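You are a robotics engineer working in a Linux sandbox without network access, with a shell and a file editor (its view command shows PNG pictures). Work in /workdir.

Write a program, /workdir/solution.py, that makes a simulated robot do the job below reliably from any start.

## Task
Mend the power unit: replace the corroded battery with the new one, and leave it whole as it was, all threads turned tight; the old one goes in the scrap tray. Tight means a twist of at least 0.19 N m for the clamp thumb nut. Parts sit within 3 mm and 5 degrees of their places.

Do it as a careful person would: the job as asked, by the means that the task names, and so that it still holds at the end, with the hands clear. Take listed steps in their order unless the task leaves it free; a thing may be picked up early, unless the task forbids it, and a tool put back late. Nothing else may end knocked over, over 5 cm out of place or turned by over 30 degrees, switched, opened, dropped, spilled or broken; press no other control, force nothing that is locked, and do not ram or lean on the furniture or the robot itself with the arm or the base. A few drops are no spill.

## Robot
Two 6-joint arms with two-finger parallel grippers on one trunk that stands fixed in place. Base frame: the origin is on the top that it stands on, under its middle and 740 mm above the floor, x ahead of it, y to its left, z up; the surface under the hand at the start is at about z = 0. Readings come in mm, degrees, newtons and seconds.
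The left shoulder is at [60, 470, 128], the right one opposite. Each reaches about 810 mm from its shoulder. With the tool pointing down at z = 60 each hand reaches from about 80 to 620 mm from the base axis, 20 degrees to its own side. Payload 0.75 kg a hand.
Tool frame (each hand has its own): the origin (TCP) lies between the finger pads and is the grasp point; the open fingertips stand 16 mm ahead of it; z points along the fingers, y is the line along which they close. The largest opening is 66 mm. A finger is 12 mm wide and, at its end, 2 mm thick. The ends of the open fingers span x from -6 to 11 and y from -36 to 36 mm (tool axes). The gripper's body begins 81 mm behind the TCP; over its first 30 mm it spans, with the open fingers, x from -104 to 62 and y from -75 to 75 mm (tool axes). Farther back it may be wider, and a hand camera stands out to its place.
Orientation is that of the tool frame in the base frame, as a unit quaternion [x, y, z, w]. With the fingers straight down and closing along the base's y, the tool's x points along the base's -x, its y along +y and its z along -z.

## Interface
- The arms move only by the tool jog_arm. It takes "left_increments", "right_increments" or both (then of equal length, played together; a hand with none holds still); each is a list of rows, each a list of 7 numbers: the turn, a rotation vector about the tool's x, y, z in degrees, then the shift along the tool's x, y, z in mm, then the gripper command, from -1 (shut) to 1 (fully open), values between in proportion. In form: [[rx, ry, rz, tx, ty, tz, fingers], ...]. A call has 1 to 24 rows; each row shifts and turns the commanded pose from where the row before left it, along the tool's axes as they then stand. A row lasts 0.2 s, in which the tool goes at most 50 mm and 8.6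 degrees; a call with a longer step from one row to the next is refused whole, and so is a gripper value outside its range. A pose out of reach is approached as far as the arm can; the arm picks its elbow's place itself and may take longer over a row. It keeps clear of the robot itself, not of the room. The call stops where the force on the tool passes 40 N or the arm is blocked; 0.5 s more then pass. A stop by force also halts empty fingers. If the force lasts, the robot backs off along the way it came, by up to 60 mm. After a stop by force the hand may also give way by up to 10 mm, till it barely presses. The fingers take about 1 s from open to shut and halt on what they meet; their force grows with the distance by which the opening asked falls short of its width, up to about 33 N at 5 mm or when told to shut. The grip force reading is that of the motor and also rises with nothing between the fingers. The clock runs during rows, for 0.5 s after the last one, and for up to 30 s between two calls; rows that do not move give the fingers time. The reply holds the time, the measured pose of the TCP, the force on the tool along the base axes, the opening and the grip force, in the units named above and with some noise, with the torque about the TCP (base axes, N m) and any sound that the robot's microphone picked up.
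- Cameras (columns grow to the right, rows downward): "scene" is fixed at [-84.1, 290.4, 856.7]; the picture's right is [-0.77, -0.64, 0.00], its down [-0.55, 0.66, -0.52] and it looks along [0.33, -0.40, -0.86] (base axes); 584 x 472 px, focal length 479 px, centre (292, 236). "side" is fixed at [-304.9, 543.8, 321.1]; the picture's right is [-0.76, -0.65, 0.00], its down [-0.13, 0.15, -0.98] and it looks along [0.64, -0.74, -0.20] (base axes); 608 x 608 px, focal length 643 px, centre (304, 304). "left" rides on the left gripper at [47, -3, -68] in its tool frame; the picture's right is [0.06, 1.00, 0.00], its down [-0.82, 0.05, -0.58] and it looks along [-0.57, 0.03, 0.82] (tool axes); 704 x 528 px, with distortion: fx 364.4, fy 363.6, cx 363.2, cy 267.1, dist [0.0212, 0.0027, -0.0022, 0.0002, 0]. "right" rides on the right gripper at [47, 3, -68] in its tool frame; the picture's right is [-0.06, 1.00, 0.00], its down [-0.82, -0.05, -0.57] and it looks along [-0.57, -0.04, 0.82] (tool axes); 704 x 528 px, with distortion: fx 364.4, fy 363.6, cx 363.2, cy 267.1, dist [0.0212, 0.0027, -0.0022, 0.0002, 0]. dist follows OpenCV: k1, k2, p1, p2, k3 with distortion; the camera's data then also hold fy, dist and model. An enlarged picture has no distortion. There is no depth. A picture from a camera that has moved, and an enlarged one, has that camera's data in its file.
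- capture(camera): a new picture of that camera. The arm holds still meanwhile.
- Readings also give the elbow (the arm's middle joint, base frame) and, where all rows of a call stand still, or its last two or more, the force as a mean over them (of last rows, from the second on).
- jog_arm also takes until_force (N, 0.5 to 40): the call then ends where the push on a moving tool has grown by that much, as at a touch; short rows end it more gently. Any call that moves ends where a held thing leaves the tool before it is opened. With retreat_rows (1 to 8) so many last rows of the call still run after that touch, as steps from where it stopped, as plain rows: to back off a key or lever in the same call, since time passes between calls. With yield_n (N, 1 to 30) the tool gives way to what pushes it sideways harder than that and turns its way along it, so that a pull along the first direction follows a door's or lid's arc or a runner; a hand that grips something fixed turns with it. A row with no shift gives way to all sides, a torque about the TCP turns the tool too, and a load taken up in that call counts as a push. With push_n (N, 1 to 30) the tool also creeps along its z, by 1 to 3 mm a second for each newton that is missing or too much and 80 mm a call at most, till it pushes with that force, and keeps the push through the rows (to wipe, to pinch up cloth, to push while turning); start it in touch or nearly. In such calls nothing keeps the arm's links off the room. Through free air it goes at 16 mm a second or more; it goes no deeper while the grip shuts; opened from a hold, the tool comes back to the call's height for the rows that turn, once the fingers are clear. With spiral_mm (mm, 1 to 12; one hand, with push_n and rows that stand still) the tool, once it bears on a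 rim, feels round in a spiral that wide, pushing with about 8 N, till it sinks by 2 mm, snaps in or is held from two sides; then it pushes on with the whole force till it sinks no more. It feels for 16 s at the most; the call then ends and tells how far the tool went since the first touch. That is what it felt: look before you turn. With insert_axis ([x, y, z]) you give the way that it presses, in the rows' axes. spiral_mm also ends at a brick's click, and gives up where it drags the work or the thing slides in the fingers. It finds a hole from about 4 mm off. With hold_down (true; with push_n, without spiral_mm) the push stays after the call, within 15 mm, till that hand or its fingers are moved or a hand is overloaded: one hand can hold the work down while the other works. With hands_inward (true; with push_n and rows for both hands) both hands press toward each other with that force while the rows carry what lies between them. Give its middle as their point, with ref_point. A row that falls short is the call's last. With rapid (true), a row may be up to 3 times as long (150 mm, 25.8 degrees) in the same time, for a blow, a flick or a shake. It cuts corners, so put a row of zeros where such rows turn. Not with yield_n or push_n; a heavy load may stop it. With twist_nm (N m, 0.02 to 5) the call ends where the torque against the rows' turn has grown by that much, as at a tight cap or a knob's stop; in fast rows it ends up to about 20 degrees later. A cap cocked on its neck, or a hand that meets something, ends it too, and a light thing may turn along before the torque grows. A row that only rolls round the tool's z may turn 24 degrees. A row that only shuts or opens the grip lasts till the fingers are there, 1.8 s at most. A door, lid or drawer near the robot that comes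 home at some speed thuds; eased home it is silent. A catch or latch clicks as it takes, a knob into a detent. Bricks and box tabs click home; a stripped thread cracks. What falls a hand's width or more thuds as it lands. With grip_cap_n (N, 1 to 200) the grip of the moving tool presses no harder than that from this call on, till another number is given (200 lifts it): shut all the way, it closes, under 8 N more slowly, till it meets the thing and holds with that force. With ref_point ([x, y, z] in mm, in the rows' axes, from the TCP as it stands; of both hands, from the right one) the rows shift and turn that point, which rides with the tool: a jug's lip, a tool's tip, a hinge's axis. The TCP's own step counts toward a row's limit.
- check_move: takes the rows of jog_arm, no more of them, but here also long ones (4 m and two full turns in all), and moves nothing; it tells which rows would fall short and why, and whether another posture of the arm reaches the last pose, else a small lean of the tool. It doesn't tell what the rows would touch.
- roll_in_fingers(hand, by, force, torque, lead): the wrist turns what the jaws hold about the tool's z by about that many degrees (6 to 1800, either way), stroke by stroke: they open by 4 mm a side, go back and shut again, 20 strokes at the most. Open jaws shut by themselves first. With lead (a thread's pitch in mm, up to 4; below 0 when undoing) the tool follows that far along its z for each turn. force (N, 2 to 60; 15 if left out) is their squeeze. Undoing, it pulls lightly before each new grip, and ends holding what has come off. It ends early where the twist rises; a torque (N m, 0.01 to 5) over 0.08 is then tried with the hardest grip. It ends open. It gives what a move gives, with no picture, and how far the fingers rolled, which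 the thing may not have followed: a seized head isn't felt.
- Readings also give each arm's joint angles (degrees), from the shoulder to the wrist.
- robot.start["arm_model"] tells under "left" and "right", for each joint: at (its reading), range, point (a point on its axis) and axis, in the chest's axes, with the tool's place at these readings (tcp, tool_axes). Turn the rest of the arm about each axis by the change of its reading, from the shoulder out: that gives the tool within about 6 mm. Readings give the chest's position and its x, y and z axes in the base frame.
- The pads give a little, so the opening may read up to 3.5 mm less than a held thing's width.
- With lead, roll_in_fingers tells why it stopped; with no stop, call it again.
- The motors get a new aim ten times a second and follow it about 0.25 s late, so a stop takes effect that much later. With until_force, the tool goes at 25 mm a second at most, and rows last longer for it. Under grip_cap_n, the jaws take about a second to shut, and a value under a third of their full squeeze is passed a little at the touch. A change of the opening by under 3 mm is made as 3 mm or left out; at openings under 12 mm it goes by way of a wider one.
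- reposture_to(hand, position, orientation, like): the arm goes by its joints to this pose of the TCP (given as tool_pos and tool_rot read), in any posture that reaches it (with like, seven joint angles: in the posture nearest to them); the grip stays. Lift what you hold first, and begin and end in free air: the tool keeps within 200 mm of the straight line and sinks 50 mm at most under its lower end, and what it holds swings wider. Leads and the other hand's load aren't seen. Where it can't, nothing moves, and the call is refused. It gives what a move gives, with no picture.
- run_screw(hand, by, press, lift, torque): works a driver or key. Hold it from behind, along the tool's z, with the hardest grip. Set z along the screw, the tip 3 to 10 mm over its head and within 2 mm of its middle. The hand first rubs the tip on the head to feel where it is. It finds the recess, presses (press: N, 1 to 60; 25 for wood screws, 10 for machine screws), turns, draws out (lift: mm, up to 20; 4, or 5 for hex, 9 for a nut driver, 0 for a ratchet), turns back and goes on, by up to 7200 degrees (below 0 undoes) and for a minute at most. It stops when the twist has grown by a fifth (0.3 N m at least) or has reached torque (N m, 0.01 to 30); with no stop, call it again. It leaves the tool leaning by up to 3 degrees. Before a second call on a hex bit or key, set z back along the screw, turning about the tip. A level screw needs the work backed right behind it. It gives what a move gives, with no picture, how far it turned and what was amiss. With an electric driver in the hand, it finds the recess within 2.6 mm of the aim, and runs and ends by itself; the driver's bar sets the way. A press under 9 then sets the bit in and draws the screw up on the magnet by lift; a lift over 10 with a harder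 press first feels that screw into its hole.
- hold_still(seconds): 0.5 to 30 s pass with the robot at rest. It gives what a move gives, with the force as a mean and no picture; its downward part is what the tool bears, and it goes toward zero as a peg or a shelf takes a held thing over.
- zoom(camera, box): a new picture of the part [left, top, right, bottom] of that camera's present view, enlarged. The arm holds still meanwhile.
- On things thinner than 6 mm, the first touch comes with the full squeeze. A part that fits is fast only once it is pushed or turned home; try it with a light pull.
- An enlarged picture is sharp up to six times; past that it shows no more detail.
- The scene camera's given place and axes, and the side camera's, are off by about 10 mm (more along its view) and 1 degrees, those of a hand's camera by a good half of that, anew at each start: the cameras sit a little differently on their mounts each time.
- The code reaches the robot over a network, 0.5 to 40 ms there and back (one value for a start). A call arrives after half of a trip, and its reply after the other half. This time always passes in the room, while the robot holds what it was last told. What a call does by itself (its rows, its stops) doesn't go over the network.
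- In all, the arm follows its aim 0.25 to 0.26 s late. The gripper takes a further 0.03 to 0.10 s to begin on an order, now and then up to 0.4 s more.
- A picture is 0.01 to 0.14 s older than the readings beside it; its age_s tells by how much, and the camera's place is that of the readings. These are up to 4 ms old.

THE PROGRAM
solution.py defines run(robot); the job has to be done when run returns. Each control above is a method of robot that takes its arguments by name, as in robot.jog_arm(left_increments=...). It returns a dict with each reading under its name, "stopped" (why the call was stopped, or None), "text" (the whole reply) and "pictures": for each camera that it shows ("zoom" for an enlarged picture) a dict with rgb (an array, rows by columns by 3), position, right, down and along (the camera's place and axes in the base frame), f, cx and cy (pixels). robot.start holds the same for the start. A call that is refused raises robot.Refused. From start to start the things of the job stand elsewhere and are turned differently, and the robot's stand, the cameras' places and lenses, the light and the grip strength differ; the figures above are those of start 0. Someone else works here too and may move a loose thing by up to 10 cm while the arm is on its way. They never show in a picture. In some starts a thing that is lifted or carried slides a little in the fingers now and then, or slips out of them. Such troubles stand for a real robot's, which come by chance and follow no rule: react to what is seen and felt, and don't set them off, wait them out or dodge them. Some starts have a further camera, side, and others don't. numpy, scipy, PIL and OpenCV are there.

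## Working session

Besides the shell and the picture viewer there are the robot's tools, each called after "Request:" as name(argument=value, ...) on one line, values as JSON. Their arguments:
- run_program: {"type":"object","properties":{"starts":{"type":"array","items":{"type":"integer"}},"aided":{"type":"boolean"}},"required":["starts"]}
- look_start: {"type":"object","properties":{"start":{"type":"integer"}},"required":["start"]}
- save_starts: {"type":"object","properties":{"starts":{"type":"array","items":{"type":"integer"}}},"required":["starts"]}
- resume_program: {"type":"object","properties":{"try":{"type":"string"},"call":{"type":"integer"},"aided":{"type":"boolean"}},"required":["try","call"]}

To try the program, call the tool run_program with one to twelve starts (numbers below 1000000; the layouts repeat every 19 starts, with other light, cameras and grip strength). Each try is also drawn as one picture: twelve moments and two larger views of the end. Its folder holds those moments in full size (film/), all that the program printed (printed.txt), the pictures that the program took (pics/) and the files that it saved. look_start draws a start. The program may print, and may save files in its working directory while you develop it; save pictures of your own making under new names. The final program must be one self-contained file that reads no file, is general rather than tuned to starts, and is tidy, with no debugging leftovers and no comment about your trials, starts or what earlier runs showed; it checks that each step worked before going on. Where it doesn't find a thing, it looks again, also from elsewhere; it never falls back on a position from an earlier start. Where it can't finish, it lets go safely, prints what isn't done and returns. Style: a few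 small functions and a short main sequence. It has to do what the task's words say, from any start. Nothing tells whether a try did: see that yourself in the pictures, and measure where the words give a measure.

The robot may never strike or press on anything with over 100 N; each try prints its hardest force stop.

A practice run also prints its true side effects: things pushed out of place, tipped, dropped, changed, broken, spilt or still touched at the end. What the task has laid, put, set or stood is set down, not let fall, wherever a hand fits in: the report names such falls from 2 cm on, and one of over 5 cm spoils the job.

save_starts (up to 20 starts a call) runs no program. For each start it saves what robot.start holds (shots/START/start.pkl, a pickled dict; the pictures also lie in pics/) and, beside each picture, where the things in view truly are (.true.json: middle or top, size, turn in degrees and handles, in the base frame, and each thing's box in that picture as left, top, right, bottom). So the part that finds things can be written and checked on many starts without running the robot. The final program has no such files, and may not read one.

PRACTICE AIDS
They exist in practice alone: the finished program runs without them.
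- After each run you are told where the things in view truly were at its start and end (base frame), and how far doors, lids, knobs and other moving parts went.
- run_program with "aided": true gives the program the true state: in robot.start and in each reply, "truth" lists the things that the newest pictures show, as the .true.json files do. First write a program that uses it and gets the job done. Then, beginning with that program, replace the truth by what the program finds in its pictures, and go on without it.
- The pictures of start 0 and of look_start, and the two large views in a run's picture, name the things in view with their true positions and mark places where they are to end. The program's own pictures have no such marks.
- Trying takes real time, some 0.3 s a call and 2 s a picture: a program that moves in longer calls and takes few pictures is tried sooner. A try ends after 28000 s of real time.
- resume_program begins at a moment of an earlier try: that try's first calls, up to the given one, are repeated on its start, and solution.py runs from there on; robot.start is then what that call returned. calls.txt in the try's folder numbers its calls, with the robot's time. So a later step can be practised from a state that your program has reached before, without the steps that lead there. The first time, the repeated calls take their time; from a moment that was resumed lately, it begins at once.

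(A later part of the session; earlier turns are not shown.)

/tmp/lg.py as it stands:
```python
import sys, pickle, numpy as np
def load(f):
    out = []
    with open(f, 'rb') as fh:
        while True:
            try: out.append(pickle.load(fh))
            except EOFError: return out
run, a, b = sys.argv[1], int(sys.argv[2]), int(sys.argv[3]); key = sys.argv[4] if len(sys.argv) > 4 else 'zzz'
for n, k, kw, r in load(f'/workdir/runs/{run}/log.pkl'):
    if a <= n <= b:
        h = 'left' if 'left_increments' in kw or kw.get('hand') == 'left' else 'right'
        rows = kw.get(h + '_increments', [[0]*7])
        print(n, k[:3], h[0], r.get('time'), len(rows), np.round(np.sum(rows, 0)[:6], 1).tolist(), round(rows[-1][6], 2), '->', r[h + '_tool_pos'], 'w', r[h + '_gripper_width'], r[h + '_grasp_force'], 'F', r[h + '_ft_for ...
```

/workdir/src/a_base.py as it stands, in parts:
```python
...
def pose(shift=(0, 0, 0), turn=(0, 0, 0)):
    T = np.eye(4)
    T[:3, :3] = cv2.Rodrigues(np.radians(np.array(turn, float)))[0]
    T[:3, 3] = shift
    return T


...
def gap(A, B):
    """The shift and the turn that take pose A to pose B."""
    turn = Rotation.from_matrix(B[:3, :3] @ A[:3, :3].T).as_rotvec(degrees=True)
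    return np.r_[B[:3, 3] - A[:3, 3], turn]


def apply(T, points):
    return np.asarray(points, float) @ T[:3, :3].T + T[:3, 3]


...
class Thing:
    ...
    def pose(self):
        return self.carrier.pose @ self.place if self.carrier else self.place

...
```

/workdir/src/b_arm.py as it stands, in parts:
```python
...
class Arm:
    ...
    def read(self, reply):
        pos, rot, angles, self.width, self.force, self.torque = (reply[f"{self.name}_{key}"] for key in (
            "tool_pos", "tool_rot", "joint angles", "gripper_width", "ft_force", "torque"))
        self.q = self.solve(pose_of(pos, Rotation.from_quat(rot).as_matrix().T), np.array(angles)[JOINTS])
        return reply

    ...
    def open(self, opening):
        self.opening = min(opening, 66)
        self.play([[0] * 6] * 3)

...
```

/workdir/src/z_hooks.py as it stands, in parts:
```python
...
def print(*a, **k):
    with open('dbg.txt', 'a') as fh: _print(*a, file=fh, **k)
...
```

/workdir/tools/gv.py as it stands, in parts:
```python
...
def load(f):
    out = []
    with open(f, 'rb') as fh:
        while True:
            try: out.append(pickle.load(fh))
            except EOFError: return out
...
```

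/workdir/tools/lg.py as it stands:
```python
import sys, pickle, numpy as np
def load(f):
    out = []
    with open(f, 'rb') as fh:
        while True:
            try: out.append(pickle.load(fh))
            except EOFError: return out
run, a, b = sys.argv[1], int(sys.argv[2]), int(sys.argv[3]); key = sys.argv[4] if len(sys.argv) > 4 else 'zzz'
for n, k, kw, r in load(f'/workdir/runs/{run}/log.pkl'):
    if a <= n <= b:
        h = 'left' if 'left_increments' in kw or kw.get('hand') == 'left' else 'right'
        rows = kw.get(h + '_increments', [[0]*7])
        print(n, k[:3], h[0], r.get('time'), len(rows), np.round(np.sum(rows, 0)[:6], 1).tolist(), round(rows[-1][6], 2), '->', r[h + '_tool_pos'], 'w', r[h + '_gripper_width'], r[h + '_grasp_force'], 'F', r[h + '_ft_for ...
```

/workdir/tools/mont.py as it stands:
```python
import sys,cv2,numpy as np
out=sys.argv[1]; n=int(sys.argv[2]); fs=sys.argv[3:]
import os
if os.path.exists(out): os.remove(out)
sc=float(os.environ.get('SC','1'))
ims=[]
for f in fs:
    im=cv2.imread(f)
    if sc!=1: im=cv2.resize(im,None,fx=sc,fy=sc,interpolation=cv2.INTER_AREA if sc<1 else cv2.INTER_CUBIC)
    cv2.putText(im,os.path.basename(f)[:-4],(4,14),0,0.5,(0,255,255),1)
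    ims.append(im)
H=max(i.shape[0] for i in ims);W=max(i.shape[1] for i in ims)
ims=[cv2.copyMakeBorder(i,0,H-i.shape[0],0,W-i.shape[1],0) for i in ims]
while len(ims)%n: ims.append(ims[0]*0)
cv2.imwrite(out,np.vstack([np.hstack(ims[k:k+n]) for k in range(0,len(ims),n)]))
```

```bash
cd /workdir; sed -n '/== bar/,/== NUT1/p' runs/060_start12/dbg.txt | grep -v '^    #\|!!\|^Trouble' | cut -c1-215 | sed 's/  */ /g' | head -90
```

```text
== bar call 226 t 402.4 cpu 20
 place clamp bar [ 73.5 -387.6 90. ] 0.2 s
 L027 #231 power uni q0.81 d [-0.6 0.4 -0.3 0.2 -0.4 -0.2] at [165.9 -31.9 0.1 0.2 -0.2 -0.6] [191 0 39]y-90t0
 L028 #235 power uni q0.86 d [ 0.3 0.7 -0.4 0. -0. 0. ] at [166.1 -31.3 -0.3 0.3 -0.2 -0.6] [191 0 39]y-90t0
 hold right 16.9 [ 0. 0.9 19.2]
 L029 #241 clamp bar q0.91 d [-0.5 -1.3 0.4 -0.7 0.1 0.1] at [166.3 -32.5 83.6 -0.9 -0.2 -0.8] [163 -31 89]y-90t1
 L030 #246 clamp bar q0.36 d [-0.1 0.5 -0.1 1.4 0. 1.2] at [ 238.6 -418.5 34.5 1.1 1.1 90.6] [ 238 -415 40]y-2t26
 lower [ 1.1 1.7 4.7 0.3 -0.1 -0. ] F [1.9, 2.3, 7.2]
 let go clamp bar [ 75.1 -386.7 -54. -0.2 -0.4 90.1]
== old call 252 t 446.7 cpu 21
 spot [ 202. -292.] [ 202. -292. 0.] 0.96
 L031 #256 scrap tra q0.98 d [-0. 0. -0.3 0.1 -0.2 -0.6] at [ 202. -292. -0.3 0.1 -0.2 -0.6] [ 201 -290 15]y-90t0
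 L032 #260 power uni q0.88 d [-0.1 -0.3 0.2 -0. 0. 0. ] at [166. -31.5 -0.1 0.2 -0.1 -0.6] [191 0 39]y-90t0
 L033 #264 power uni q0.83 d [-0. -0. -0.3 -0. -0. -0.1] at [166. -31.5 -0.4 0.2 -0.2 -0.6] [191 0 39]y-90t0
 hold right 42.6 [ 0. -0.4 48.4]
 L034 #274 old batte q0.57 d [-0.7 -0.8 -0.5 0.3 0.1 -0. ] at [164.2 -35.3 16.1 -1.3 0.5 -0.7] [162 -33 45]y-90t2
 L035 #279 old batte q0.58 d [ 0.3 -0.1 0.5 -0. -0.2 -0.1] at [ 201.4 -290.9 39.3 0.2 -0.2 -0.8] [ 200 -289 67]y-90t0
 lower [ 0.1 0.7 0.2 0.1 -0. -0. ] F [-0.5, -3.4, 14.6]
 let go old battery [ 36.2 -259.6 -2.7 -0. -0.1 -0. ]
 spot [ 202. -292.] [ 202. -292. 180.] 0.8
 L036 #291 scrap tra q1.00 d [-0. 0.1 -0.4 0. 0.3 -0.6] at [ 202. -292.1 -0.4 -0.5 0. 179.4] [ 201 -290 15]y-90t0
 L037 #291 old batte q0.88 d [ 0.4 0.7 -0.7 -0.1 -0.7 0.2] at [ 202.6 -290.5 3. -0.1 -0.7 -0.4] [ 201 -288 32]y-90t0
== NEW call 291 t 513.0 cpu 24
 L038 #296 new batte q0.54 d [ 1.6 0.8 -0.2 0.1 -0.4 1.5] at [123. 200.6 0.2 0.3 0. -47. ] [122 203 28]y-137t0
 L039 #300 new batte q0.81 d [ 0.9 1. 1. -0.6 0.1 0.2] at [124.4 200.6 1.2 -0.3 0.4 -46.8] [122 203 28]y-137t0
 hold left 42.6 [ 0. -0.1 47.5]
 L040 #306 new batte q0.43 d [-0.8 2.7 -0.7 0.4 -0.3 -0.2] at [124.8 203.1 9.6 0.7 0.2 -47. ] [123 206 37]y-137t1
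 L041 #310 new batte q0.66 d [ 0.3 1. 0.1 0. -0.3 -0. ] at [166.3 -32.6 42.4 0.8 -0.4 -0.8] [161 -31 71]y-90t1
 L042 #310 power uni q0.83 d [ 1.6 -0.2 0.1 -0.3 0.3 0.1] at [167.6 -31.7 -0.3 -0.1 0.1 -0.5] [191 0 39]y-90t0
 L043 #315 power uni q0.75 d [ 0.3 0.5 0.1 0.1 -0.1 0.1] at [167.9 -31.2 -0.2 0. 0.1 -0.5] [191 0 39]y-90t0
 dip 9 False [-0.6 1.3 8.7 0.6 0.1 -0. ] [162 -31 44]y-90t1
 lower [-0.3 3.9 2.9 0.8 -0. -0.3] F [-1.4, 12.0, 16.1]
 L044 #329 new batte q0.62 d [-0.2 -2.9 0.6 -5.4 0.1 0.3] at [167.8 -36.3 40.7 -5.1 0.5 -0.3] [163 -32 69]y-90t5
 L045 #329 power uni q0.81 d [-0.2 -0.8 0. -0.2 0. -0.1] at [167.7 -32. -0.2 -0.2 0.1 -0.6] [191 0 39]y-90t0
 L046 #333 power uni q0.83 d [-0.1 1. -0.2 0.3 0.1 0.1] at [167.6 -31. -0.4 0.1 0.1 -0.5] [191 0 39]y-90t0
 dip 9 False [-0.3 -0.5 9.7 -0.2 0.1 0. ] [163 -33 45]y-90t0
 lower [-0. 3.5 3.8 0.5 -0. -0.1] F [-1.6, 11.3, 19.4]
 L047 #350 new batte q0.68 d [ 0.2 -3.6 0.3 -5.9 -0.2 0.3] at [167.4 -37.1 41.3 -5.8 -0. -0.3] [163 -33 70]y-90t6
 L048 #350 power uni q0.90 d [-0.4 -0.3 0. -0.2 0.1 -0. ] at [167.2 -31.3 -0.3 -0.1 0.2 -0.5] [191 0 39]y-90t0
 L049 #356 power uni q0.89 d [ 0.2 -0.1 -0.3 -0. 0.1 -0. ] at [167.4 -31.4 -0.7 -0.1 0.3 -0.5] [191 0 39]y-90t0
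 dip 9 False [ 0.6 1.4 8.9 0.5 -0.1 0.1] [163 -32 43]y-90t0
 lower [0.5 4. 3.6 1. 0.2 0.5] F [-2.9, 7.4, 17.6]
 L050 #372 new batte q0.69 d [-0.4 -3. 0.5 -5.4 0.5 -0. ] at [166.9 -37.3 41.5 -5.3 0.9 -0.6] [163 -33 70]y-90t6
 L051 #372 power uni q0.86 d [-0.3 -0.3 0. 0. 0. -0.1] at [167.1 -31.7 -0.6 -0.1 0.3 -0.6] [191 0 39]y-90t0
 L052 #375 power uni q0.82 d [ 0.1 1. 0.3 -0.1 0.1 -0. ] at [167.3 -30.8 -0.4 -0.2 0.4 -0.6] [191 0 39]y-90t0
 dip 9 True [ 0.7 1.6 8.3 0.7 -0. 0. ] [163 -31 43]y-90t0
 dip 1 False [ 0.4 1.6 -0.8 -2.2 -0.3 -0.9] [163 -30 35]y-91t0
 lower [ 0.5 2. -0.5 -0.3 0.3 0.3] F [-0.8, -0.7, 14.9]
 let go new battery [ 0.3 1.8 -0.6 -0.3 0.3 0.3]
 L053 #397 power uni q0.84 d [-0.4 -0.6 -0.3 0.1 0. -0. ] at [166.8 -31.3 -0.7 -0.1 0.4 -0.6] [191 0 39]y-90t0
 L054 #397 new batte q0.78 d [-1.3 -2.9 -0.4 0.1 -0.1 -0.1] at [166.2 -31.9 5.7 -0.4 0.6 -0.4] [163 -31 35]y-90t0
== BAR call 397 t 650.7 cpu 30
 L055 #405 clamp bar q0.82 d [ 1.4 1.7 5. -0.4 0.1 -0.7] at [ 239.4 -416.8 5. -0.4 -0.3 88.8] [ 239 -414 5]y-1t0
 L056 #412 clamp bar q0.77 d [ 0.2 -0.1 -0.6 -0.1 -0. 0. ] at [ 239.5 -416.5 4.4 -0.4 -0.3 88.8] [ 239 -414 5]y-1t0
 hold right 16.8 [ 0. 0.2 18. ]
 L057 #419 clamp bar q0.81 d [-0.5 -3. -3.2 0.5 0.1 -0.1] at [ 242.4 -417.4 19.7 -0.4 0.5 88.4] [ 240 -414 24]y-1t0
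 L058 #423 clamp bar q0.26 d [ 1.5 0.7 0.8 2.3 -0.2 -2.6] at [176.4 -32.1 95.8 1. -0.8 -3.4] [172 -45 103]y93t132
 place clamp bar [ 83.2 -398.7 90. ] 0.2 s
 L059 #427 clamp bar q0.41 d [ 1.5 0.8 0.8 2.5 -0.2 -3.1] at [ 248.7 -427.4 37.6 1.8 1.2 86.3] [ 265 -426 47]y-180t148
 lower [ 0.1 1.8 -4.2 -0. -0. 0.2] F [-6.3, -2.4, 22.2]
 let go clamp bar [ 82.9 -397. -62.5 0.3 -0.2 90.2]
 L060 #446 clamp bar q0.80 d [-0.7 -1.1 1.7 0.2 0. 2.9] at [ 251.2 -428.9 1.7 0.1 0.2 92.5] [ 264 -425 5]y-177t180
 L061 #450 clamp bar q0.96 d [ 0.1 0.1 -0.7 0.3 0. -0. ] at [ 251.1 -428.8 1. 0.4 0.4 92.5] [ 264 -425 5]y-177t180
 hold right 16.8 [ 0. -0.3 18.7]
 L062 #457 clamp bar q0.90 d [ 0.4 0.1 -0.3 0.2 -0.1 -0.6] at [ 254.3 -427.6 15.9 0.3 -0.4 93.2] [ 267 -424 21]y-176t179
 L063 #461 clamp bar q0.83 d [ 0.1 -0.2 0. -0.6 -0. -0.1] at [167.4 -31.8 96.1 -1.1 -0.5 -0.9] [164 -43 101]y90t179
 L064 #461 power uni q0.93 d [-0.9 -0.4 0.7 -0.1 -0.4 -0.1] at [166. -31.7 0.1 -0.2 -0. -0.8] [191 0 39]y-90t0
 L065 #468 power uni q0.89 d [ 0.3 -0.1 0.1 0.1 0.1 0.1] at [166.2 -31.8 0.1 -0.2 0. -0.6] [191 0 39]y-90t0
 settle right 13 [ 1.2 0.7 0.6 0.3 -0. -0.1] [-0.1 0.7 0.2 -0.3 -0. 0.2] [0.1 0.7 0.4 0.2 0.3 0.1]
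 dip 9 True [ 1.4 -0.2 18.3 0.1 -0. -0.1] [164 -43 82]y90t180
 lower [ 1.5 0.8 18. 0.6 -0.2 -0.1] F [0.2, -0.1, 15.7]
 L066 #490 clamp bar q0.81 d [ 0. -0.1 0. -0.4 -0. 0.1] at [164.9 -33. 101. -0.8 0. -0.6] [162 -44 106]y90t179
 L067 #490 power uni q0.88 d [-0.1 0.3 0. -0.1 -0. -0.1] at [166.1 -31.5 0.2 -0.3 0. -0.7] [191 0 39]y-90t0
 L068 #496 power uni q0.88 d [ 0. -0.3 0. -0. 0. 0.1] at [166.1 -31.8 0.2 -0.3 0. -0.6] [191 0 39]y-90t0
 dip 9 True [ 0.2 0.7 18.2 0.2 -0.2 -0.1] [162 -42 82]y90t180
 dip 1 False [ 0.4 5.3 16.9 2.1 -0.5 0.3] [163 -38 82]y90t180
 lower [-0.5 3. 16.6 0.8 0.1 0.2] F [0.1, -2.2, 16.2]
 L069 #514 clamp bar q0.84 d [ 0. -0.6 1.4 -0.5 -0. 0. ] at [163.9 -30.7 102.9 -0.5 0.3 -0.4] [161 -41 108]y90t179
 L070 #514 power uni q0.91 d [-0.2 0.1 0. -0. -0.1 -0.2] at [165.9 -31.8 0.2 -0.3 -0.1 -0.8] [191 0 39]y-90t0
 L071 #517 power uni q0.89 d [ 0.2 0.1 -0. 0. 0.1 0.1] at [166.1 -31.7 0.2 -0.3 0. -0.7] [191 0 39]y-90t0
 settle right 8 [ 0.1 -0. -0.3 -0.1 -0.1 -0.1] [-0. 0.3 0. 0. -0. -0. ] [0.1 0.9 0.5 0.1 0.2 0.1]
 dip 9 True [ 0.1 0.2 18.1 -0. -0. -0.1] [162 -42 82]y90t180
 dip 1 False [ 1.2 -0.6 17. 0.3 -0. -0.4] [163 -43 82]y90t180
 lower [ 1.1 -1.2 17. -0. 0.1 -0.4] F [-0.2, -3.4, 15.8]
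 L072 #537 clamp bar q0.81 d [ 0. 0.2 1.2 0.5 -0. 0.2] at [167.4 -32.1 104.9 0. -0.5 -0.9] [164 -43 109]y90t180
 L073 #537 power uni q0.88 d [-0. 0. -0. 0.1 0. -0.1] at [166.1 -31.7 0.1 -0.2 0.1 -0.7] [191 0 39]y-90t0
 L074 #541 power uni q0.91 d [-0.1 -0.2 -0. 0. -0. 0.1] at [166. -31.9 0.1 -0.2 0. -0.6] [191 0 39]y-90t0
 dip 9 True [-0.3 0. 18.4 0.1 0.1 -0. ] [162 -42 82]y90t180
 dip 1 False [ 2.5 -10.4 11.7 0.3 0.1 -0. ] [165 -53 78]y90t175
 lower [ 0.1 -4. 7. 0.1 -0. -0. ] F [-0.4, -5.9, 16.2]
```

```bash
cd /workdir/runs/060_start12; SC=0.8 python3 ../../tools/mont.py /tmp/a.png 3 L039.jpg L040.jpg L041.jpg L030.jpg L060.jpg L063.jpg; cd /workdir; python3 tools/lg.py 060_start12 239 247 bar | cut -c1-230;  python3 tools/lg.py 060_start12 416 427 bar | cut -c1-230
```

```text
239 jog r 426.1 16 [0.5, -1.4, -0.2, -4.0, -0.2, -31.6] -1.0 -> [161.1, -30.0, 96.9] w 16.8 33.1 F [-0.1, -0.7, -2.6] T -0.03  [([164.0, -30.0, 82.0], 0)]
240 jog r 427.9 6 [0.0, 0.3, 0.1, 0.2, 0.2, -5.6] -1.0 -> [160.7, -29.9, 103.8] w 16.8 33.0 F [-0.1, -0.6, -3.6] T 0.01  [([163.0, -31.0, 89.0], 1)]
242 jog r 429.3 4 [-0.3, 0.1, -0.0, -0.9, 0.7, -10.6] -1.0 -> [161.2, -29.4, 114.9] w 16.8 32.9 F [0.7, -0.6, -3.2] T 0.01  [([164.0, -30.0, 100.0], 1)]
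243 jog r 434.7 24 [1.0, 1.0, -81.9, 294.0, 150.3, -2.6] -1.0 -> [225.6, -376.9, 118.2] w 16.8 32.3 F [3.3, 2.7, 0.9] T -0.03  [([230.0, -380.0, 104.0], 1)]
244 jog r 436.2 5 [0.1, 0.5, -8.2, 11.7, 33.1, -1.6] -1.0 -> [234.8, -412.1, 116.8] w 16.8 33.0 F [4.3, 0.6, 0.4] T -0.03  [([237.0, -415.0, 103.0], 1)]
245 jog r 438.2 7 [-1.9, -2.0, 0.2, 1.8, 4.9, 68.6] -1.0 -> [236.2, -413.5, 53.2] w 17.0 33.1 F [1.2, 0.6, 5.8] T -0.07  [([238.0, -415.0, 40.0], 26)]
247 jog r 441.1 11 [-0.2, -0.0, 0.2, 0.4, 1.7, 28.3] -1.0 -> [237.6, -413.1, 26.3] w 16.8 33.1 F [2.6, 0.8, 6.4] T -0.03  [([240.0, -415.0, 13.0], 6)]
416 jog r 685.1 3 [0.0, 0.0, 0.0, 0.0, 0.0, 0.0] -1.0 -> [237.2, -412.3, 22.4] w 16.8 33.3 F [2.7, -0.1, -0.2] T 0.0  [([239.0, -414.0, 5.0], 0)]
417 jog r 686.6 5 [0.2, 1.0, -0.0, 3.8, -1.1, -9.4] -1.0 -> [237.7, -412.4, 28.8] w 16.8 32.9 F [-0.7, 0.0, -3.7] T 0.0  [([240.0, -414.0, 11.0], 0)]
418 jog r 688.4 6 [0.0, 0.1, -0.0, 0.5, -0.1, -11.6] -1.0 -> [238.0, -412.2, 40.6] w 16.8 33.3 F [0.8, 0.1, -4.5] T 0.0  [([240.0, -414.0, 24.0], 0)]
420 jog r 690.6 8 [0.1, -0.1, -0.3, -1.0, -3.1, -74.3] -1.0 -> [237.0, -411.3, 114.2] w 16.9 33.5 F [0.5, 1.0, -3.3] T -0.05  [([240.0, -414.0, 96.0], 20)]
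421 jog r 696.0 24 [-2.3, -1.8, 89.0, -296.0, -200.9, 6.2] -1.0 -> [169.2, -29.2, 117.7] w 16.6 33.1 F [1.0, -6.1, -0.8] T 0.15  [([172.0, -45.0, 103.0], 132)]
422 jog r 696.7 1 [0.0, 0.0, 0.0, 0.0, 0.0, 0.0] -1.0 -> [169.1, -29.0, 117.7] w 16.6 33.0 F [1.4, -6.2, 0.0] T 0.15  [([172.0, -45.0, 103.0], 132)]
424 jog r 702.4 24 [2.2, -1.0, -73.1, 287.2, 116.4, -7.0] -1.0 -> [229.4, -348.3, 115.8] w 16.6 32.7 F [3.2, 2.0, 0.2] T 0.01  [([248.0, -355.0, 101.0], 131)]
425 jog r 704.4 7 [0.5, 1.2, -16.4, 29.7, 66.7, -2.8] -1.0 -> [244.9, -422.2, 116.1] w 16.6 32.6 F [3.0, 1.7, -0.4] T 0.01  [([263.0, -425.0, 102.0], 132)]
426 jog r 706.3 7 [-1.7, -0.6, -0.4, -0.1, 5.1, 62.1] -1.0 -> [245.4, -423.7, 58.1] w 16.6 33.7 F [-0.3, -0.7, 3.4] T -0.03  [([265.0, -426.0, 47.0], 148)]
```

View /tmp/a.png

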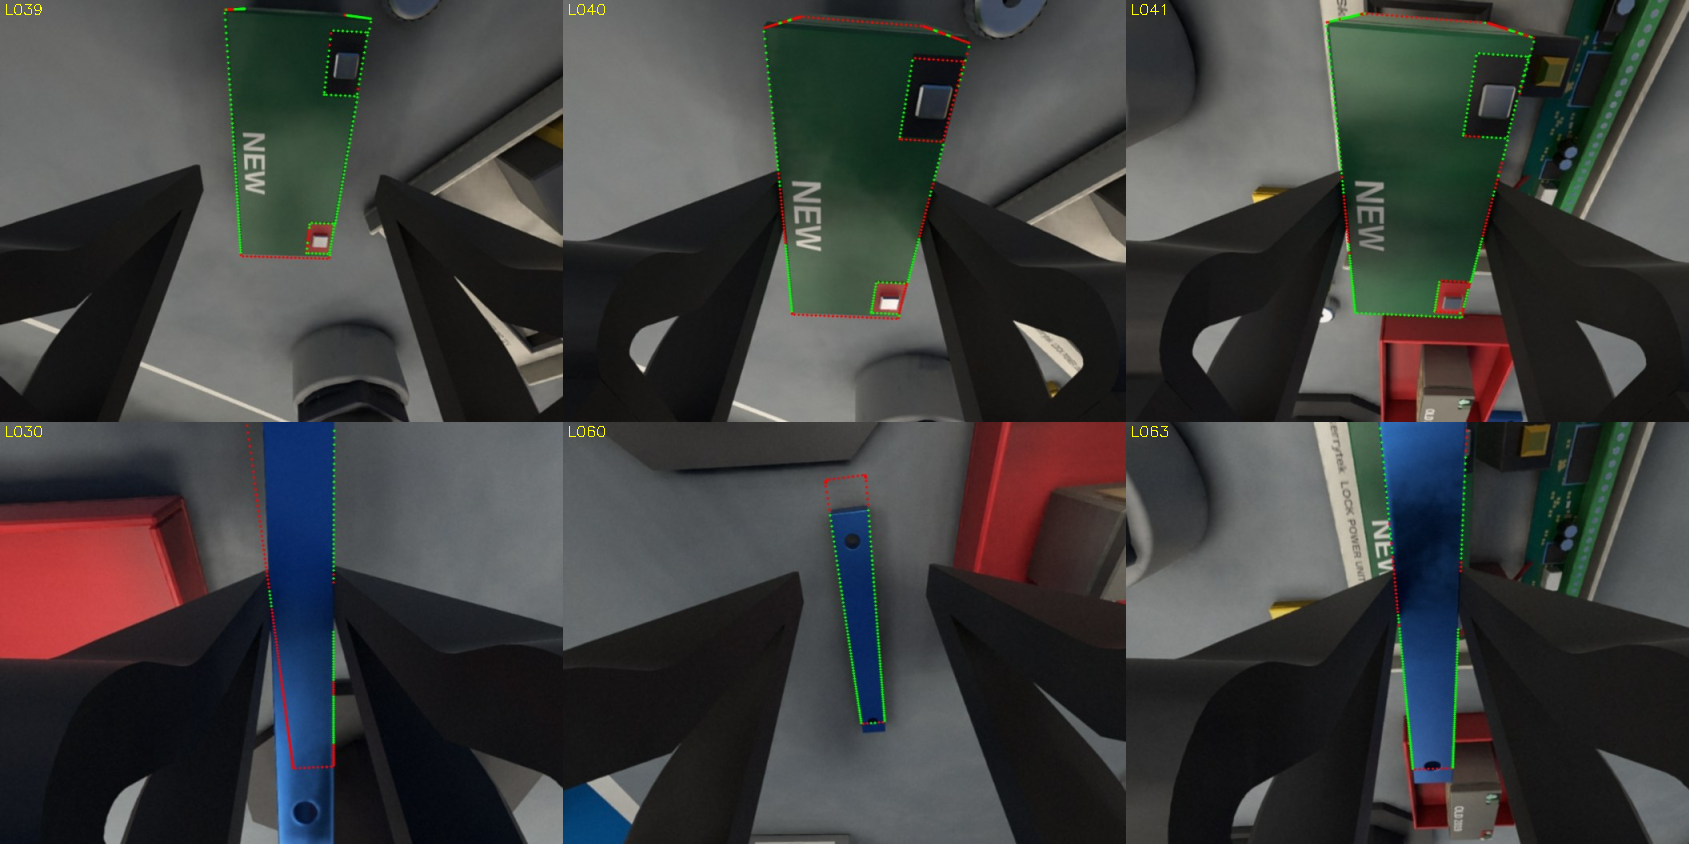

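```bash
cd /workdir/runs/060_start12; ls film; SC=1 python3 ../../tools/mont.py /tmp/a.png 2 film/0[67]*.png; python3 - <<'E'
import pickle
s=pickle.load(open('/workdir/shots/12/start.pkl','rb'))
print(s['arm_model']['right']['point'], s['chest position'])
E
```

```text
00_0s.png
01_61s.png
02_109s.png
03_153s.png
04_245s.png
05_378s.png
06_584s.png
07_759s.png
08_943s.png
09_1104s.png
10_1363s.png
11_1659s.png
[[60.0, -470.0, -48.0], [60.0, -470.0, 0.0], [60.0, -470.0, 0.0], [103.7, -419.1, 298.4], [233.0, -268.3, 321.4], [297.7, -192.9, 332.9], [296.9, -193.7, 228.2]] [0.1, 0.1, 128.0]
```

View /tmp/a.png

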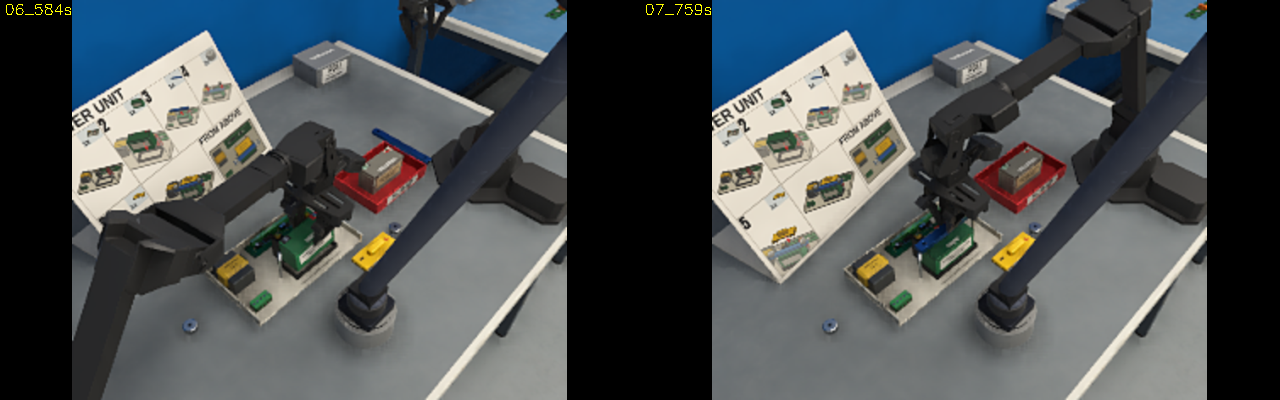

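```bash
cd /workdir; for d in runs/060_* runs/059_start7 runs/059_start1[56] runs/057_start0; do echo $d; sed -n '/== NEW/,/== BAR/p' $d/dbg.txt | grep 'hold\|closed\|new batte\|dip' | grep -v place | sed 's/  */ /g; s/ at \[.*//' | cut -c1-100 | tail -n +3 | head -9 | tr '\n' ';' | sed 's/new batte //g; s/L[0-9]* #[0-9]* //g'; echo; done
```

```text
runs/060_start1
 hold right 42.6 [ 0. 0.3 47.9]; q0.75 d [ 0.8 -1.1 0.6 -0.4 -0.4 0.1]; q0.75 d [ 0.4 -0. -0.1 -0.1 -0.5 -0. ]; dip 9 False [ 0. -1.3 8.4 -0.6 0.4 0. ] [262 -81 43]y-90t2; let go new battery [ 1.8 -0.4 0.1 -0.3 0.1 0.1]; q0.80 d [-1.9 0.1 -0.5 -0.4 -0.2 0. ];
runs/060_start10
 hold right 42.8 [ 0. -0.4 47.5]; q0.64 d [ 0.2 -0. -0.2 0.5 -0.3 -0. ]; q0.66 d [-0.1 -0.3 -3.5 -0.8 0.2 -0. ]; dip 9 False [-0.5 -1.2 8.4 -0.4 0.5 0.2] [ 263 -181 43]y-90t0; let go new battery [ 0.4 0.4 -0.6 0.2 -0.1 0. ]; q0.72 d [-0.5 0.1 -0.9 -0. -0.1 -0.1];
runs/060_start12
 hold left 42.6 [ 0. -0.1 47.5]; q0.43 d [-0.8 2.7 -0.7 0.4 -0.3 -0.2]; q0.66 d [ 0.3 1. 0.1 0. -0.3 -0. ]; dip 9 False [-0.6 1.3 8.7 0.6 0.1 -0. ] [162 -31 44]y-90t1; q0.62 d [-0.2 -2.9 0.6 -5.4 0.1 0.3]; dip 9 False [-0.3 -0.5 9.7 -0.2 0.1 0. ] [163 -33 45]y-90t0; q0.68 d [ 0.2 -3.6 0.3 -5.9 -0.2 0.3]; dip 9 False [ 0.6 1.4 8.9 0.5 -0.1 0.1] [163 -32 43]y-90t0; q0.69 d [-0.4 -3. 0.5 -5.4 0.5 -0. ];
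runs/060_start15
 hold right 42.8 [ 0. -0.6 49.1]; q0.47 d [-0.2 0.7 0.5 0.3 -0. 0.2]; q0.71 d [ 0.5 0.3 -0.3 0.1 -0.7 -0.2]; dip 9 False [ 0.1 0.1 9. -0.3 0.1 0.2] [ 263 -130 45]y-90t1; let go new battery [-0.2 0.8 -0.7 0.3 -0.2 -0.2]; q0.70 d [ 0.6 -0.1 -0.6 -0.1 -0.3 -0.1];
runs/060_start16
 hold left 42.9 [ 0. 0.2 48.7]; q0.76 d [ 2.2 -1.3 -0.5 0.2 -0.6 -0. ]; q0.75 d [ 0.1 -0. -0. -0. -0.1 0. ]; dip 9 True [ 0.3 0.8 11.1 0.3 -0. -0.1] [211 23 46]y-90t2; let go new battery [ 1.9 -2.8 -0.4 -1.1 -0.2 -0.2]; q0.70 d [-2.7 1.7 0.1 0.1 0.2 0.5];
runs/060_start3
 hold right 42.8 [ 0. -0.2 47.4]; q0.68 d [ 0.4 0.7 -0. 1.2 -0.6 -0.1]; q0.66 d [ 0.2 -1.2 0.5 -1.1 -0.1 0.2]; dip 9 True [-1.1 -0.7 10. -0.3 0.3 -0.1] [ 261 -130 45]y-90t2; let go new battery [ 1.4 1.1 -0.5 0.5 -0.2 -0. ]; q0.71 d [-1.3 0.2 -0.5 -0.1 -0.1 -0.1];
runs/059_start7
 closed right 42.6 [ -0.2 0. 47.4 127.3 -127.3 -0. ]; q0.68 d [-0. -0.5 0.3 -0.2 0.1 0.1]; q0.71 d [-0.1 0.1 -0.2 0.1 0.1 -0. ];dipped False [-1. -2.1 8.3 -0.9 0.3 0.1]; q0.73 d [ 0.3 0. -0.5 -0. -0.4 -0. ];
runs/059_start15
 closed right 42.8 [ -0.1 0. 47.5 127.3 -127.3 -0. ]; q0.63 d [ 0.1 -0. 0.3 -0. -0.2 0.3]; q0.71 d [-0.2 0.2 -0. 0.1 0.2 -0. ];dipped False [-0.2 0.4 8. -0.2 0.3 -0.5]; q0.72 d [ 0.5 -0.2 -0.4 -0.2 -0.3 -0.2];
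runs/059_start16
 closed left 42.9 [ 0.2 0. 48.2 -127.3 -127.3 0. ]; q0.79 d [ 2.4 -1.9 -0.6 0.3 -0.5 0.2]; q0.80 d [ 0. -0. -0. -0. -0. 0.];dipped True [-1.2 -0.7 10.5 0.1 0.1 -0.6]; q0.75 d [-2.4 1.9 -0.2 0.2 0. 0.5];
runs/057_start0
sed: can't read runs/057_start0/dbg.txt: No such file or directory
```

```bash
cd /workdir; d=runs/060_start16; grep 'mount\|cal ' $d/dbg.txt | tail -4 | sed 's/  */ /g'; sed -n '/== NEW/,/== NUT1/p' $d/dbg.txt | sed 's/  */ /g' | cut -c1-170;  d=runs/060_start12; grep 'mount\|cal ' $d/dbg.txt | sed 's/  */ /g' | (head -2; tail -2)
```

```text
 mount right 0.69 [ 48.7 2.3 -65.1]
 mount left 0.73 [ 43. 1.8 -62.1]
 cal right [ 1.2 0.4 -0.1 -2.1 0.9 -1.1] [-0. -0.5 -0. -0.3 0.1 -0. ] res [0.2 0.3 0.5 0.3 0.4 0.3]
 cal left [ 1.2 0.4 -0.4 -2.3 1.5 2.1] [-0.6 1.9 -0.1 0.2 0.2 -0. ] res [0.4 0.8 0.3 0.2 0.5]
== NEW call 297 t 514.5 cpu 24
 L038 #301 new batte q0.56 d [ 2.8 -0.4 -0.8 -0.3 -1.2 -0.3] at [384.9 220.4 0.4 -0.1 -1.4 7.5] [389 221 28]y-83t0
 L039 #306 new batte q0.81 d [ 0.2 -0.2 -0. -0. -0.2 0.1] at [385.2 220.2 0.4 -0.1 -1.6 7.5] [389 221 28]y-83t0
 hold left 42.9 [ 0. 0.2 48.7]
 L040 #313 new batte q0.76 d [ 2.2 -1.3 -0.5 0.2 -0.6 -0. ] at [380.6 224.7 3.3 1. -0.6 7.7] [384 225 31]y-83t2
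 L041 #317 new batte q0.75 d [ 0.1 -0. -0. -0. -0.1 0. ] at [204.3 22.2 42.5 0.3 -0.2 1.1] [211 22 71]y-90t2
 L042 #317 power uni q0.93 d [ 0.1 -0.5 0.4 -0.2 0.1 -0.1] at [205.2 19.5 -0. -0.1 0. 0.9] [241 50 39]y-90t0
 L043 #320 power uni q0.76 d [ 0. 0.4 -0.3 -0.1 0. 0. ] at [205.2 19.9 -0.3 -0.3 0.1 0.9] [241 50 39]y-90t0
 settle left 10 [-0. 0.1 1. 0. 0. -0.1] [ 0.5 1.4 0.4 -0.5 -0.2 0.6] [0.1 1.1 0.3 0.1 0.1 0.1]
 dip 9 True [ 0.3 0.8 11.1 0.3 -0. -0.1] [211 23 46]y-90t2
 lower [ 1.8 -1.9 -0.4 -1.1 -0.2 -0.2] F [0.2, 0.5, 15.8]
 let go new battery [ 1.9 -2.8 -0.4 -1.1 -0.2 -0.2]
 L044 #348 power uni q0.93 d [-0.4 -0.3 0.2 -0. 0. -0.1] at [204.8 19.6 -0.1 -0.3 0.1 0.8] [241 50 39]y-90t0
 L045 #348 new batte q0.70 d [-2.7 1.7 0.1 0.1 0.2 0.5] at [204.5 18.8 6.3 -1.3 0.1 1.2] [213 21 35]y-90t0
== BAR call 348 t 578.0 cpu 26
 L046 #353 clamp bar q0.58 d [-0.4 -0.4 1.1 0. -0. -0.1] at [ 70.2 168.5 1.1 0. -0. 1.3] [ 76 169 5]y-90t0
 L047 #358 clamp bar q0.62 d [-0.6 -0.1 1. -0.2 0. 0.1] at [ 69.6 168.4 2.1 -0.2 -0. 1.4] [ 76 169 5]y-90t0
 hold left 16.8 [ 0. -0.5 19.7]
 L048 #365 clamp bar q0.85 d [ 1.7 1.5 -1.3 0.1 -0.2 0.2] at [ 70. 168.8 16.4 -0.9 -0.1 1.4] [ 77 165 20]y-90t0
 L049 #368 clamp bar q0.87 d [ 0.1 -1. -0.2 0.4 0. -0.2] at [203.5 20.5 102.2 -0.1 0.8 0.1] [211 18 107]y-91t1
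 L050 #368 power uni q0.80 d [ 0.2 0.3 -0.2 -0. -0. -0.1] at [205. 19.9 -0.4 -0.3 0.1 0.7] [241 50 39]y-90t0
 L051 #373 power uni q0.92 d [-0.2 -0.1 0. 0. -0.1 0.1] at [204.8 19.8 -0.3 -0.3 -0. 0.7] [241 50 39]y-90t0
 dip 9 True [ 0.3 0.1 17.9 -0.1 0. -0.1] [212 20 82]y-90t0
 lower [ 1.4 -0.6 0.3 -0. -0. 0.1] F [-0.2, 1.1, 14.1]
 let go clamp bar [ 1.4 -0.6 0.3 -0. -0. 0.1]
 L052 #396 power uni q0.79 d [ 0.1 -0.3 0.2 0.1 0. 0. ] at [205. 19.5 -0.1 -0.2 0. 0.8] [241 50 39]y-90t0
 L053 #396 clamp bar q0.93 d [-1.1 0.5 0. -0. 0.1 0. ] at [205.1 20. 59. -0.3 0. 0.9] [213 19 64]y-90t0
== NUT1 call 396 t 634.1 cpu 28
 mount right 0.71 [ 40.5 -0.8 -64.4]
 mount left 0.72 [ 54. -3.4 -75.5]
```

```bash
cd /workdir; cat > tools/inh.py <<'E'
import sys, pickle, glob, numpy as np
exec(''.join(open(f'/workdir/src/{n}').read() for n in ('a_base.py',)))
np.set_printoptions(precision=1, suppress=True, linewidth=200)
for d in sorted(sum([glob.glob(f'/workdir/runs/{p}*') for p in sys.argv[1:]], [])):
    try: st = pickle.load(open(d + '/st_conn.pkl', 'rb'))
    except Exception: continue
    res = {'right': [], 'left': []}
    for f in sorted(glob.glob(d + '/L*.pkl')):
        L = pickle.load(open(f, 'rb'))
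        car = [c for n, T, c in L['things'] if n == L['name'] and c in res]
        if car and 'nut' not in L['name'] and tuple(L['doubt'])[0] == 1:
            g = inv(L['fingers']) @ L['T']; h = {'con': 29, 'cla': 19}.get(L['name'][:3], 48)
            res[car[0]].append((L['name'][:3], apply(g, (0, 0, h - 10))[1], np.degrees(g[1, 2])))
    for a in st['arms']:
        P = a['mount'] @ inv(a['rough_mount'])
        r = res[a['name']]
        if r: print(d[-7:], a['name'][0], 'pads', gap(pose(), P), 'y10 %.1f' % apply(P, (0, 0, 10))[1], ' '.join('%s %.1f/%.1f' % (k, np.median([x[1] for x in r if x[0] == k]), np.median([x[2] for x in r if x[0] == k])) for k in ('con', 'cla', 'old', 'new') if any(x[0] == k for x in r)))
E
python3 tools/inh.py 059 060
```

```text
_start1 r pads [ 0.7 -0.1  0.1  0.1 -0.3  0. ] y10 -0.1 con -0.6/-0.1
_start1 l pads [-0.  -1.2  0.1  0.1 -0.   0. ] y10 -1.2 new -1.2/-0.2
start10 r pads [ 0.8  0.1  0.4 -0.3  0.6 -0. ] y10 0.2 con -0.2/0.1 cla 0.0/-0.1 old 0.0/0.2
start10 l pads [-0.5 -1.3 -0.  -0.2  0.1  0. ] y10 -1.2 new -1.1/0.2
start11 r pads [-0.1 -0.  -0.4 -0.1  0.1  0. ] y10 0.0 con -0.4/-0.2 cla -0.1/0.0 old -0.1/-0.1
start11 l pads [ 8.5 -4.1 -0.4  0.4  0.4  0. ] y10 -4.2 new 1.3/-0.3
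start12 r pads [ 1.1  0.3 -0.  -0.3  0.2  0. ] y10 0.4 con 0.2/-0.1 cla 0.4/-0.1 old 0.5/0.0
start15 r pads [ 0.5  0.3  0.4  0.5 -0.3 -0. ] y10 0.2 con 0.1/0.1 cla 0.2/-0.0 old 0.2/0.6 new 0.1/0.1
start15 l pads [ 1.6  0.4  0.2 -0.3 -0.1 -0. ] y10 0.4 new 0.6/-0.7
start16 r pads [-0.  -0.1  0.1 -0.2  0.1 -0. ] y10 -0.1 old -0.0/0.5
start16 l pads [-0.3  1.9  0.   0.3  0.3 -0. ] y10 1.8 con 1.7/-0.3 cla 1.8/-0.2 new 2.0/-0.6
_start2 r pads [ 0.3  0.6 -0.1  0.3  0.1 -0. ] y10 0.6 con 0.4/-0.0 cla 0.6/-0.0 old 0.6/0.1
_start2 l pads [ 5.   1.9 -0.4 -0.3  0.3 -0. ] y10 1.9 new -0.8/0.1
_start3 r pads [ 0.5  0.5  0.1 -0.1 -0.   0. ] y10 0.5 con 0.1/0.2 cla 0.3/-0.0 old 0.2/1.0 new 0.3/-0.1
_start3 l pads [ 0.9 -1.   0.  -0.2  0.2  0. ] y10 -0.9 new -0.7/-0.6
_start4 r pads [ 0.7  0.3 -0.   0.1  0.1 -0. ] y10 0.3 con 0.1/0.1 cla 0.3/-0.1 old 0.3/-0.1
_start4 l pads [ 0.1 -1.2 -0.   0.1  0.2  0. ] y10 -1.2 new -1.0/-1.4
_start6 r pads [-0.2  0.2  0.1  0.2 -0.5  0. ] y10 0.2 con -0.1/0.0 cla 0.1/-0.1 old 0.2/0.2
_start6 l pads [ 0.7  1.4  0.  -0.4  0.7  0. ] y10 1.4 new 1.3/0.1
_start7 r pads [0.3 0.4 0.1 0.4 0.  0. ] y10 0.3 con 0.0/0.0 cla 0.2/-0.1 old 0.2/0.6 new 0.0/-0.2
_start7 l pads [ 2.2  0.3  0.  -0.1  0.4  0. ] y10 0.3 new -0.0/0.0
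_start8 r pads [ 0.4  0.4 -0.  -0.4  0.9  0. ] y10 0.5 con 0.2/-0.2 cla 0.4/-0.0 old 0.4/0.2
_start8 l pads [ 1.7  0.6 -0.   0.3 -0.  -0. ] y10 0.5 new 0.6/-0.1
_start1 r pads [ 0.7 -0.   0.   0.  -0.3  0. ] y10 -0.1 con -0.4/-0.1 cla -0.3/0.1 old -0.4/0.6 new -0.6/0.7
_start1 l pads [-0.2 -1.2  0.1  0.1 -0.   0. ] y10 -1.2 new -1.1/-0.1
start10 r pads [ 0.9  0.1  0.4 -0.3  0.5 -0. ] y10 0.1 con -0.2/0.2 cla -0.1/0.0 old -0.1/-0.0 new -0.0/0.2
start10 l pads [-0.6 -1.4 -0.  -0.2  0.1  0. ] y10 -1.4 new -1.4/-0.1
start12 r pads [ 1.   0.4 -0.  -0.3  0.2  0. ] y10 0.4 con 0.2/-0.2 cla 0.5/-0.1 old 0.6/-0.0
start12 l pads [ 1.6 -1.   0.  -0.1 -0.4  0. ] y10 -1.0 new -1.0/-0.5
start15 r pads [ 0.5  0.3  0.4  0.5 -0.3 -0. ] y10 0.2 con 0.0/0.1 cla 0.2/-0.1 old 0.1/0.4 new 0.2/0.4
start15 l pads [ 1.5  0.4  0.2 -0.3 -0.2 -0. ] y10 0.4 new 0.5/0.6
start16 r pads [ 0.1 -0.2  0.1 -0.3  0.1 -0. ] y10 -0.2 old -0.2/0.7
start16 l pads [-0.3  1.7  0.1  0.2  0.2 -0. ] y10 1.7 con 1.6/-0.3 cla 1.6/-0.2 new 1.9/-0.6
_start3 r pads [ 0.4  0.4  0.  -0.1  0.   0. ] y10 0.4 con 0.0/0.1 cla 0.2/-0.0 old -1.5/-0.1 new 0.0/0.7
_start3 l pads [ 1.1 -0.6 -0.   0.   0.1  0. ] y10 -0.6 new -0.2/-0.1
```

```bash
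cd /workdir; for d in runs/059_* runs/060_*; do echo $d $(grep 'mount' $d/dbg.txt | sed 's/  */ /g'); done; ls runs/059_start11/pics | head -5; SC=0.6 python3 tools/mont.py /tmp/a.png 4 $(ls runs/059_start11/pics/*left*.png | head -2) $(ls runs/059_start2/pics/*left*.png | head -2)
```

```text
runs/059_start1 mount right 0.67 [ 47.7 2.7 -70.7] mount left 0.68 [ 46.1 -1.1 -61.1]
runs/059_start10 mount right 0.67 [ 43. 4.7 -63.7] mount left 0.65 [ 55.7 -4.6 -75.1]
runs/059_start11 mount right 0.66 [ 45.4 0. -64.6] mount left 0.25 [ 50.1 0.1 -63. ]
runs/059_start12 mount right 0.71 [ 40.5 -0.8 -64.4] mount left 0.7 [ 54. -3.4 -75.4]
runs/059_start15 mount right 0.74 [ 56.2 2.5 -68.3] mount left 0.63 [ 49.1 -3. -64.7]
runs/059_start16 mount right 0.68 [ 48.7 2.3 -65.1] mount left 0.72 [ 43. 1.7 -62.3]
runs/059_start2 mount right 0.69 [ 46.4 6.1 -67.1] mount left 0.38 [ 49.4 2.1 -70.8]
runs/059_start3 mount right 0.69 [ 50.4 6.8 -73.9] mount left 0.66 [ 42.6 -5.4 -66.1]
runs/059_start4 mount right 0.67 [ 47.4 3.5 -75.3] mount left 0.76 [ 44.7 4.9 -63. ]
runs/059_start6 mount right 0.68 [ 47.5 1.5 -68.2] mount left 0.71 [ 46.5 0.8 -66.1]
runs/059_start7 mount right 0.71 [ 56. 2.4 -76.9] mount left 0.78 [ 54.7 -3.6 -79. ]
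runs/059_start8 mount right 0.68 [ 41.9 -2.4 -63. ] mount left 0.67 [ 45.2 2.3 -63.3]
runs/060_start1 mount right 0.65 [ 47.7 2.7 -70.6] mount left 0.68 [ 46.1 -1.1 -61. ]
runs/060_start10 mount right 0.66 [ 43. 4.7 -63.7] mount left 0.65 [ 55.7 -4.6 -75.1]
runs/060_start12 mount right 0.71 [ 40.5 -0.8 -64.4] mount left 0.72 [ 54. -3.4 -75.5]
runs/060_start15 mount right 0.74 [ 56.2 2.5 -68.3] mount left 0.68 [ 48.9 -3.3 -65.3]
runs/060_start16 mount right 0.69 [ 48.7 2.3 -65.1] mount left 0.73 [ 43. 1.8 -62.1]
runs/060_start3 mount right 0.69 [ 50.4 6.8 -73.9] mount left 0.66 [ 42.6 -5.3 -66.1]
000_left.json
000_left.png
000_right.json
000_right.png
000_scene.json
```

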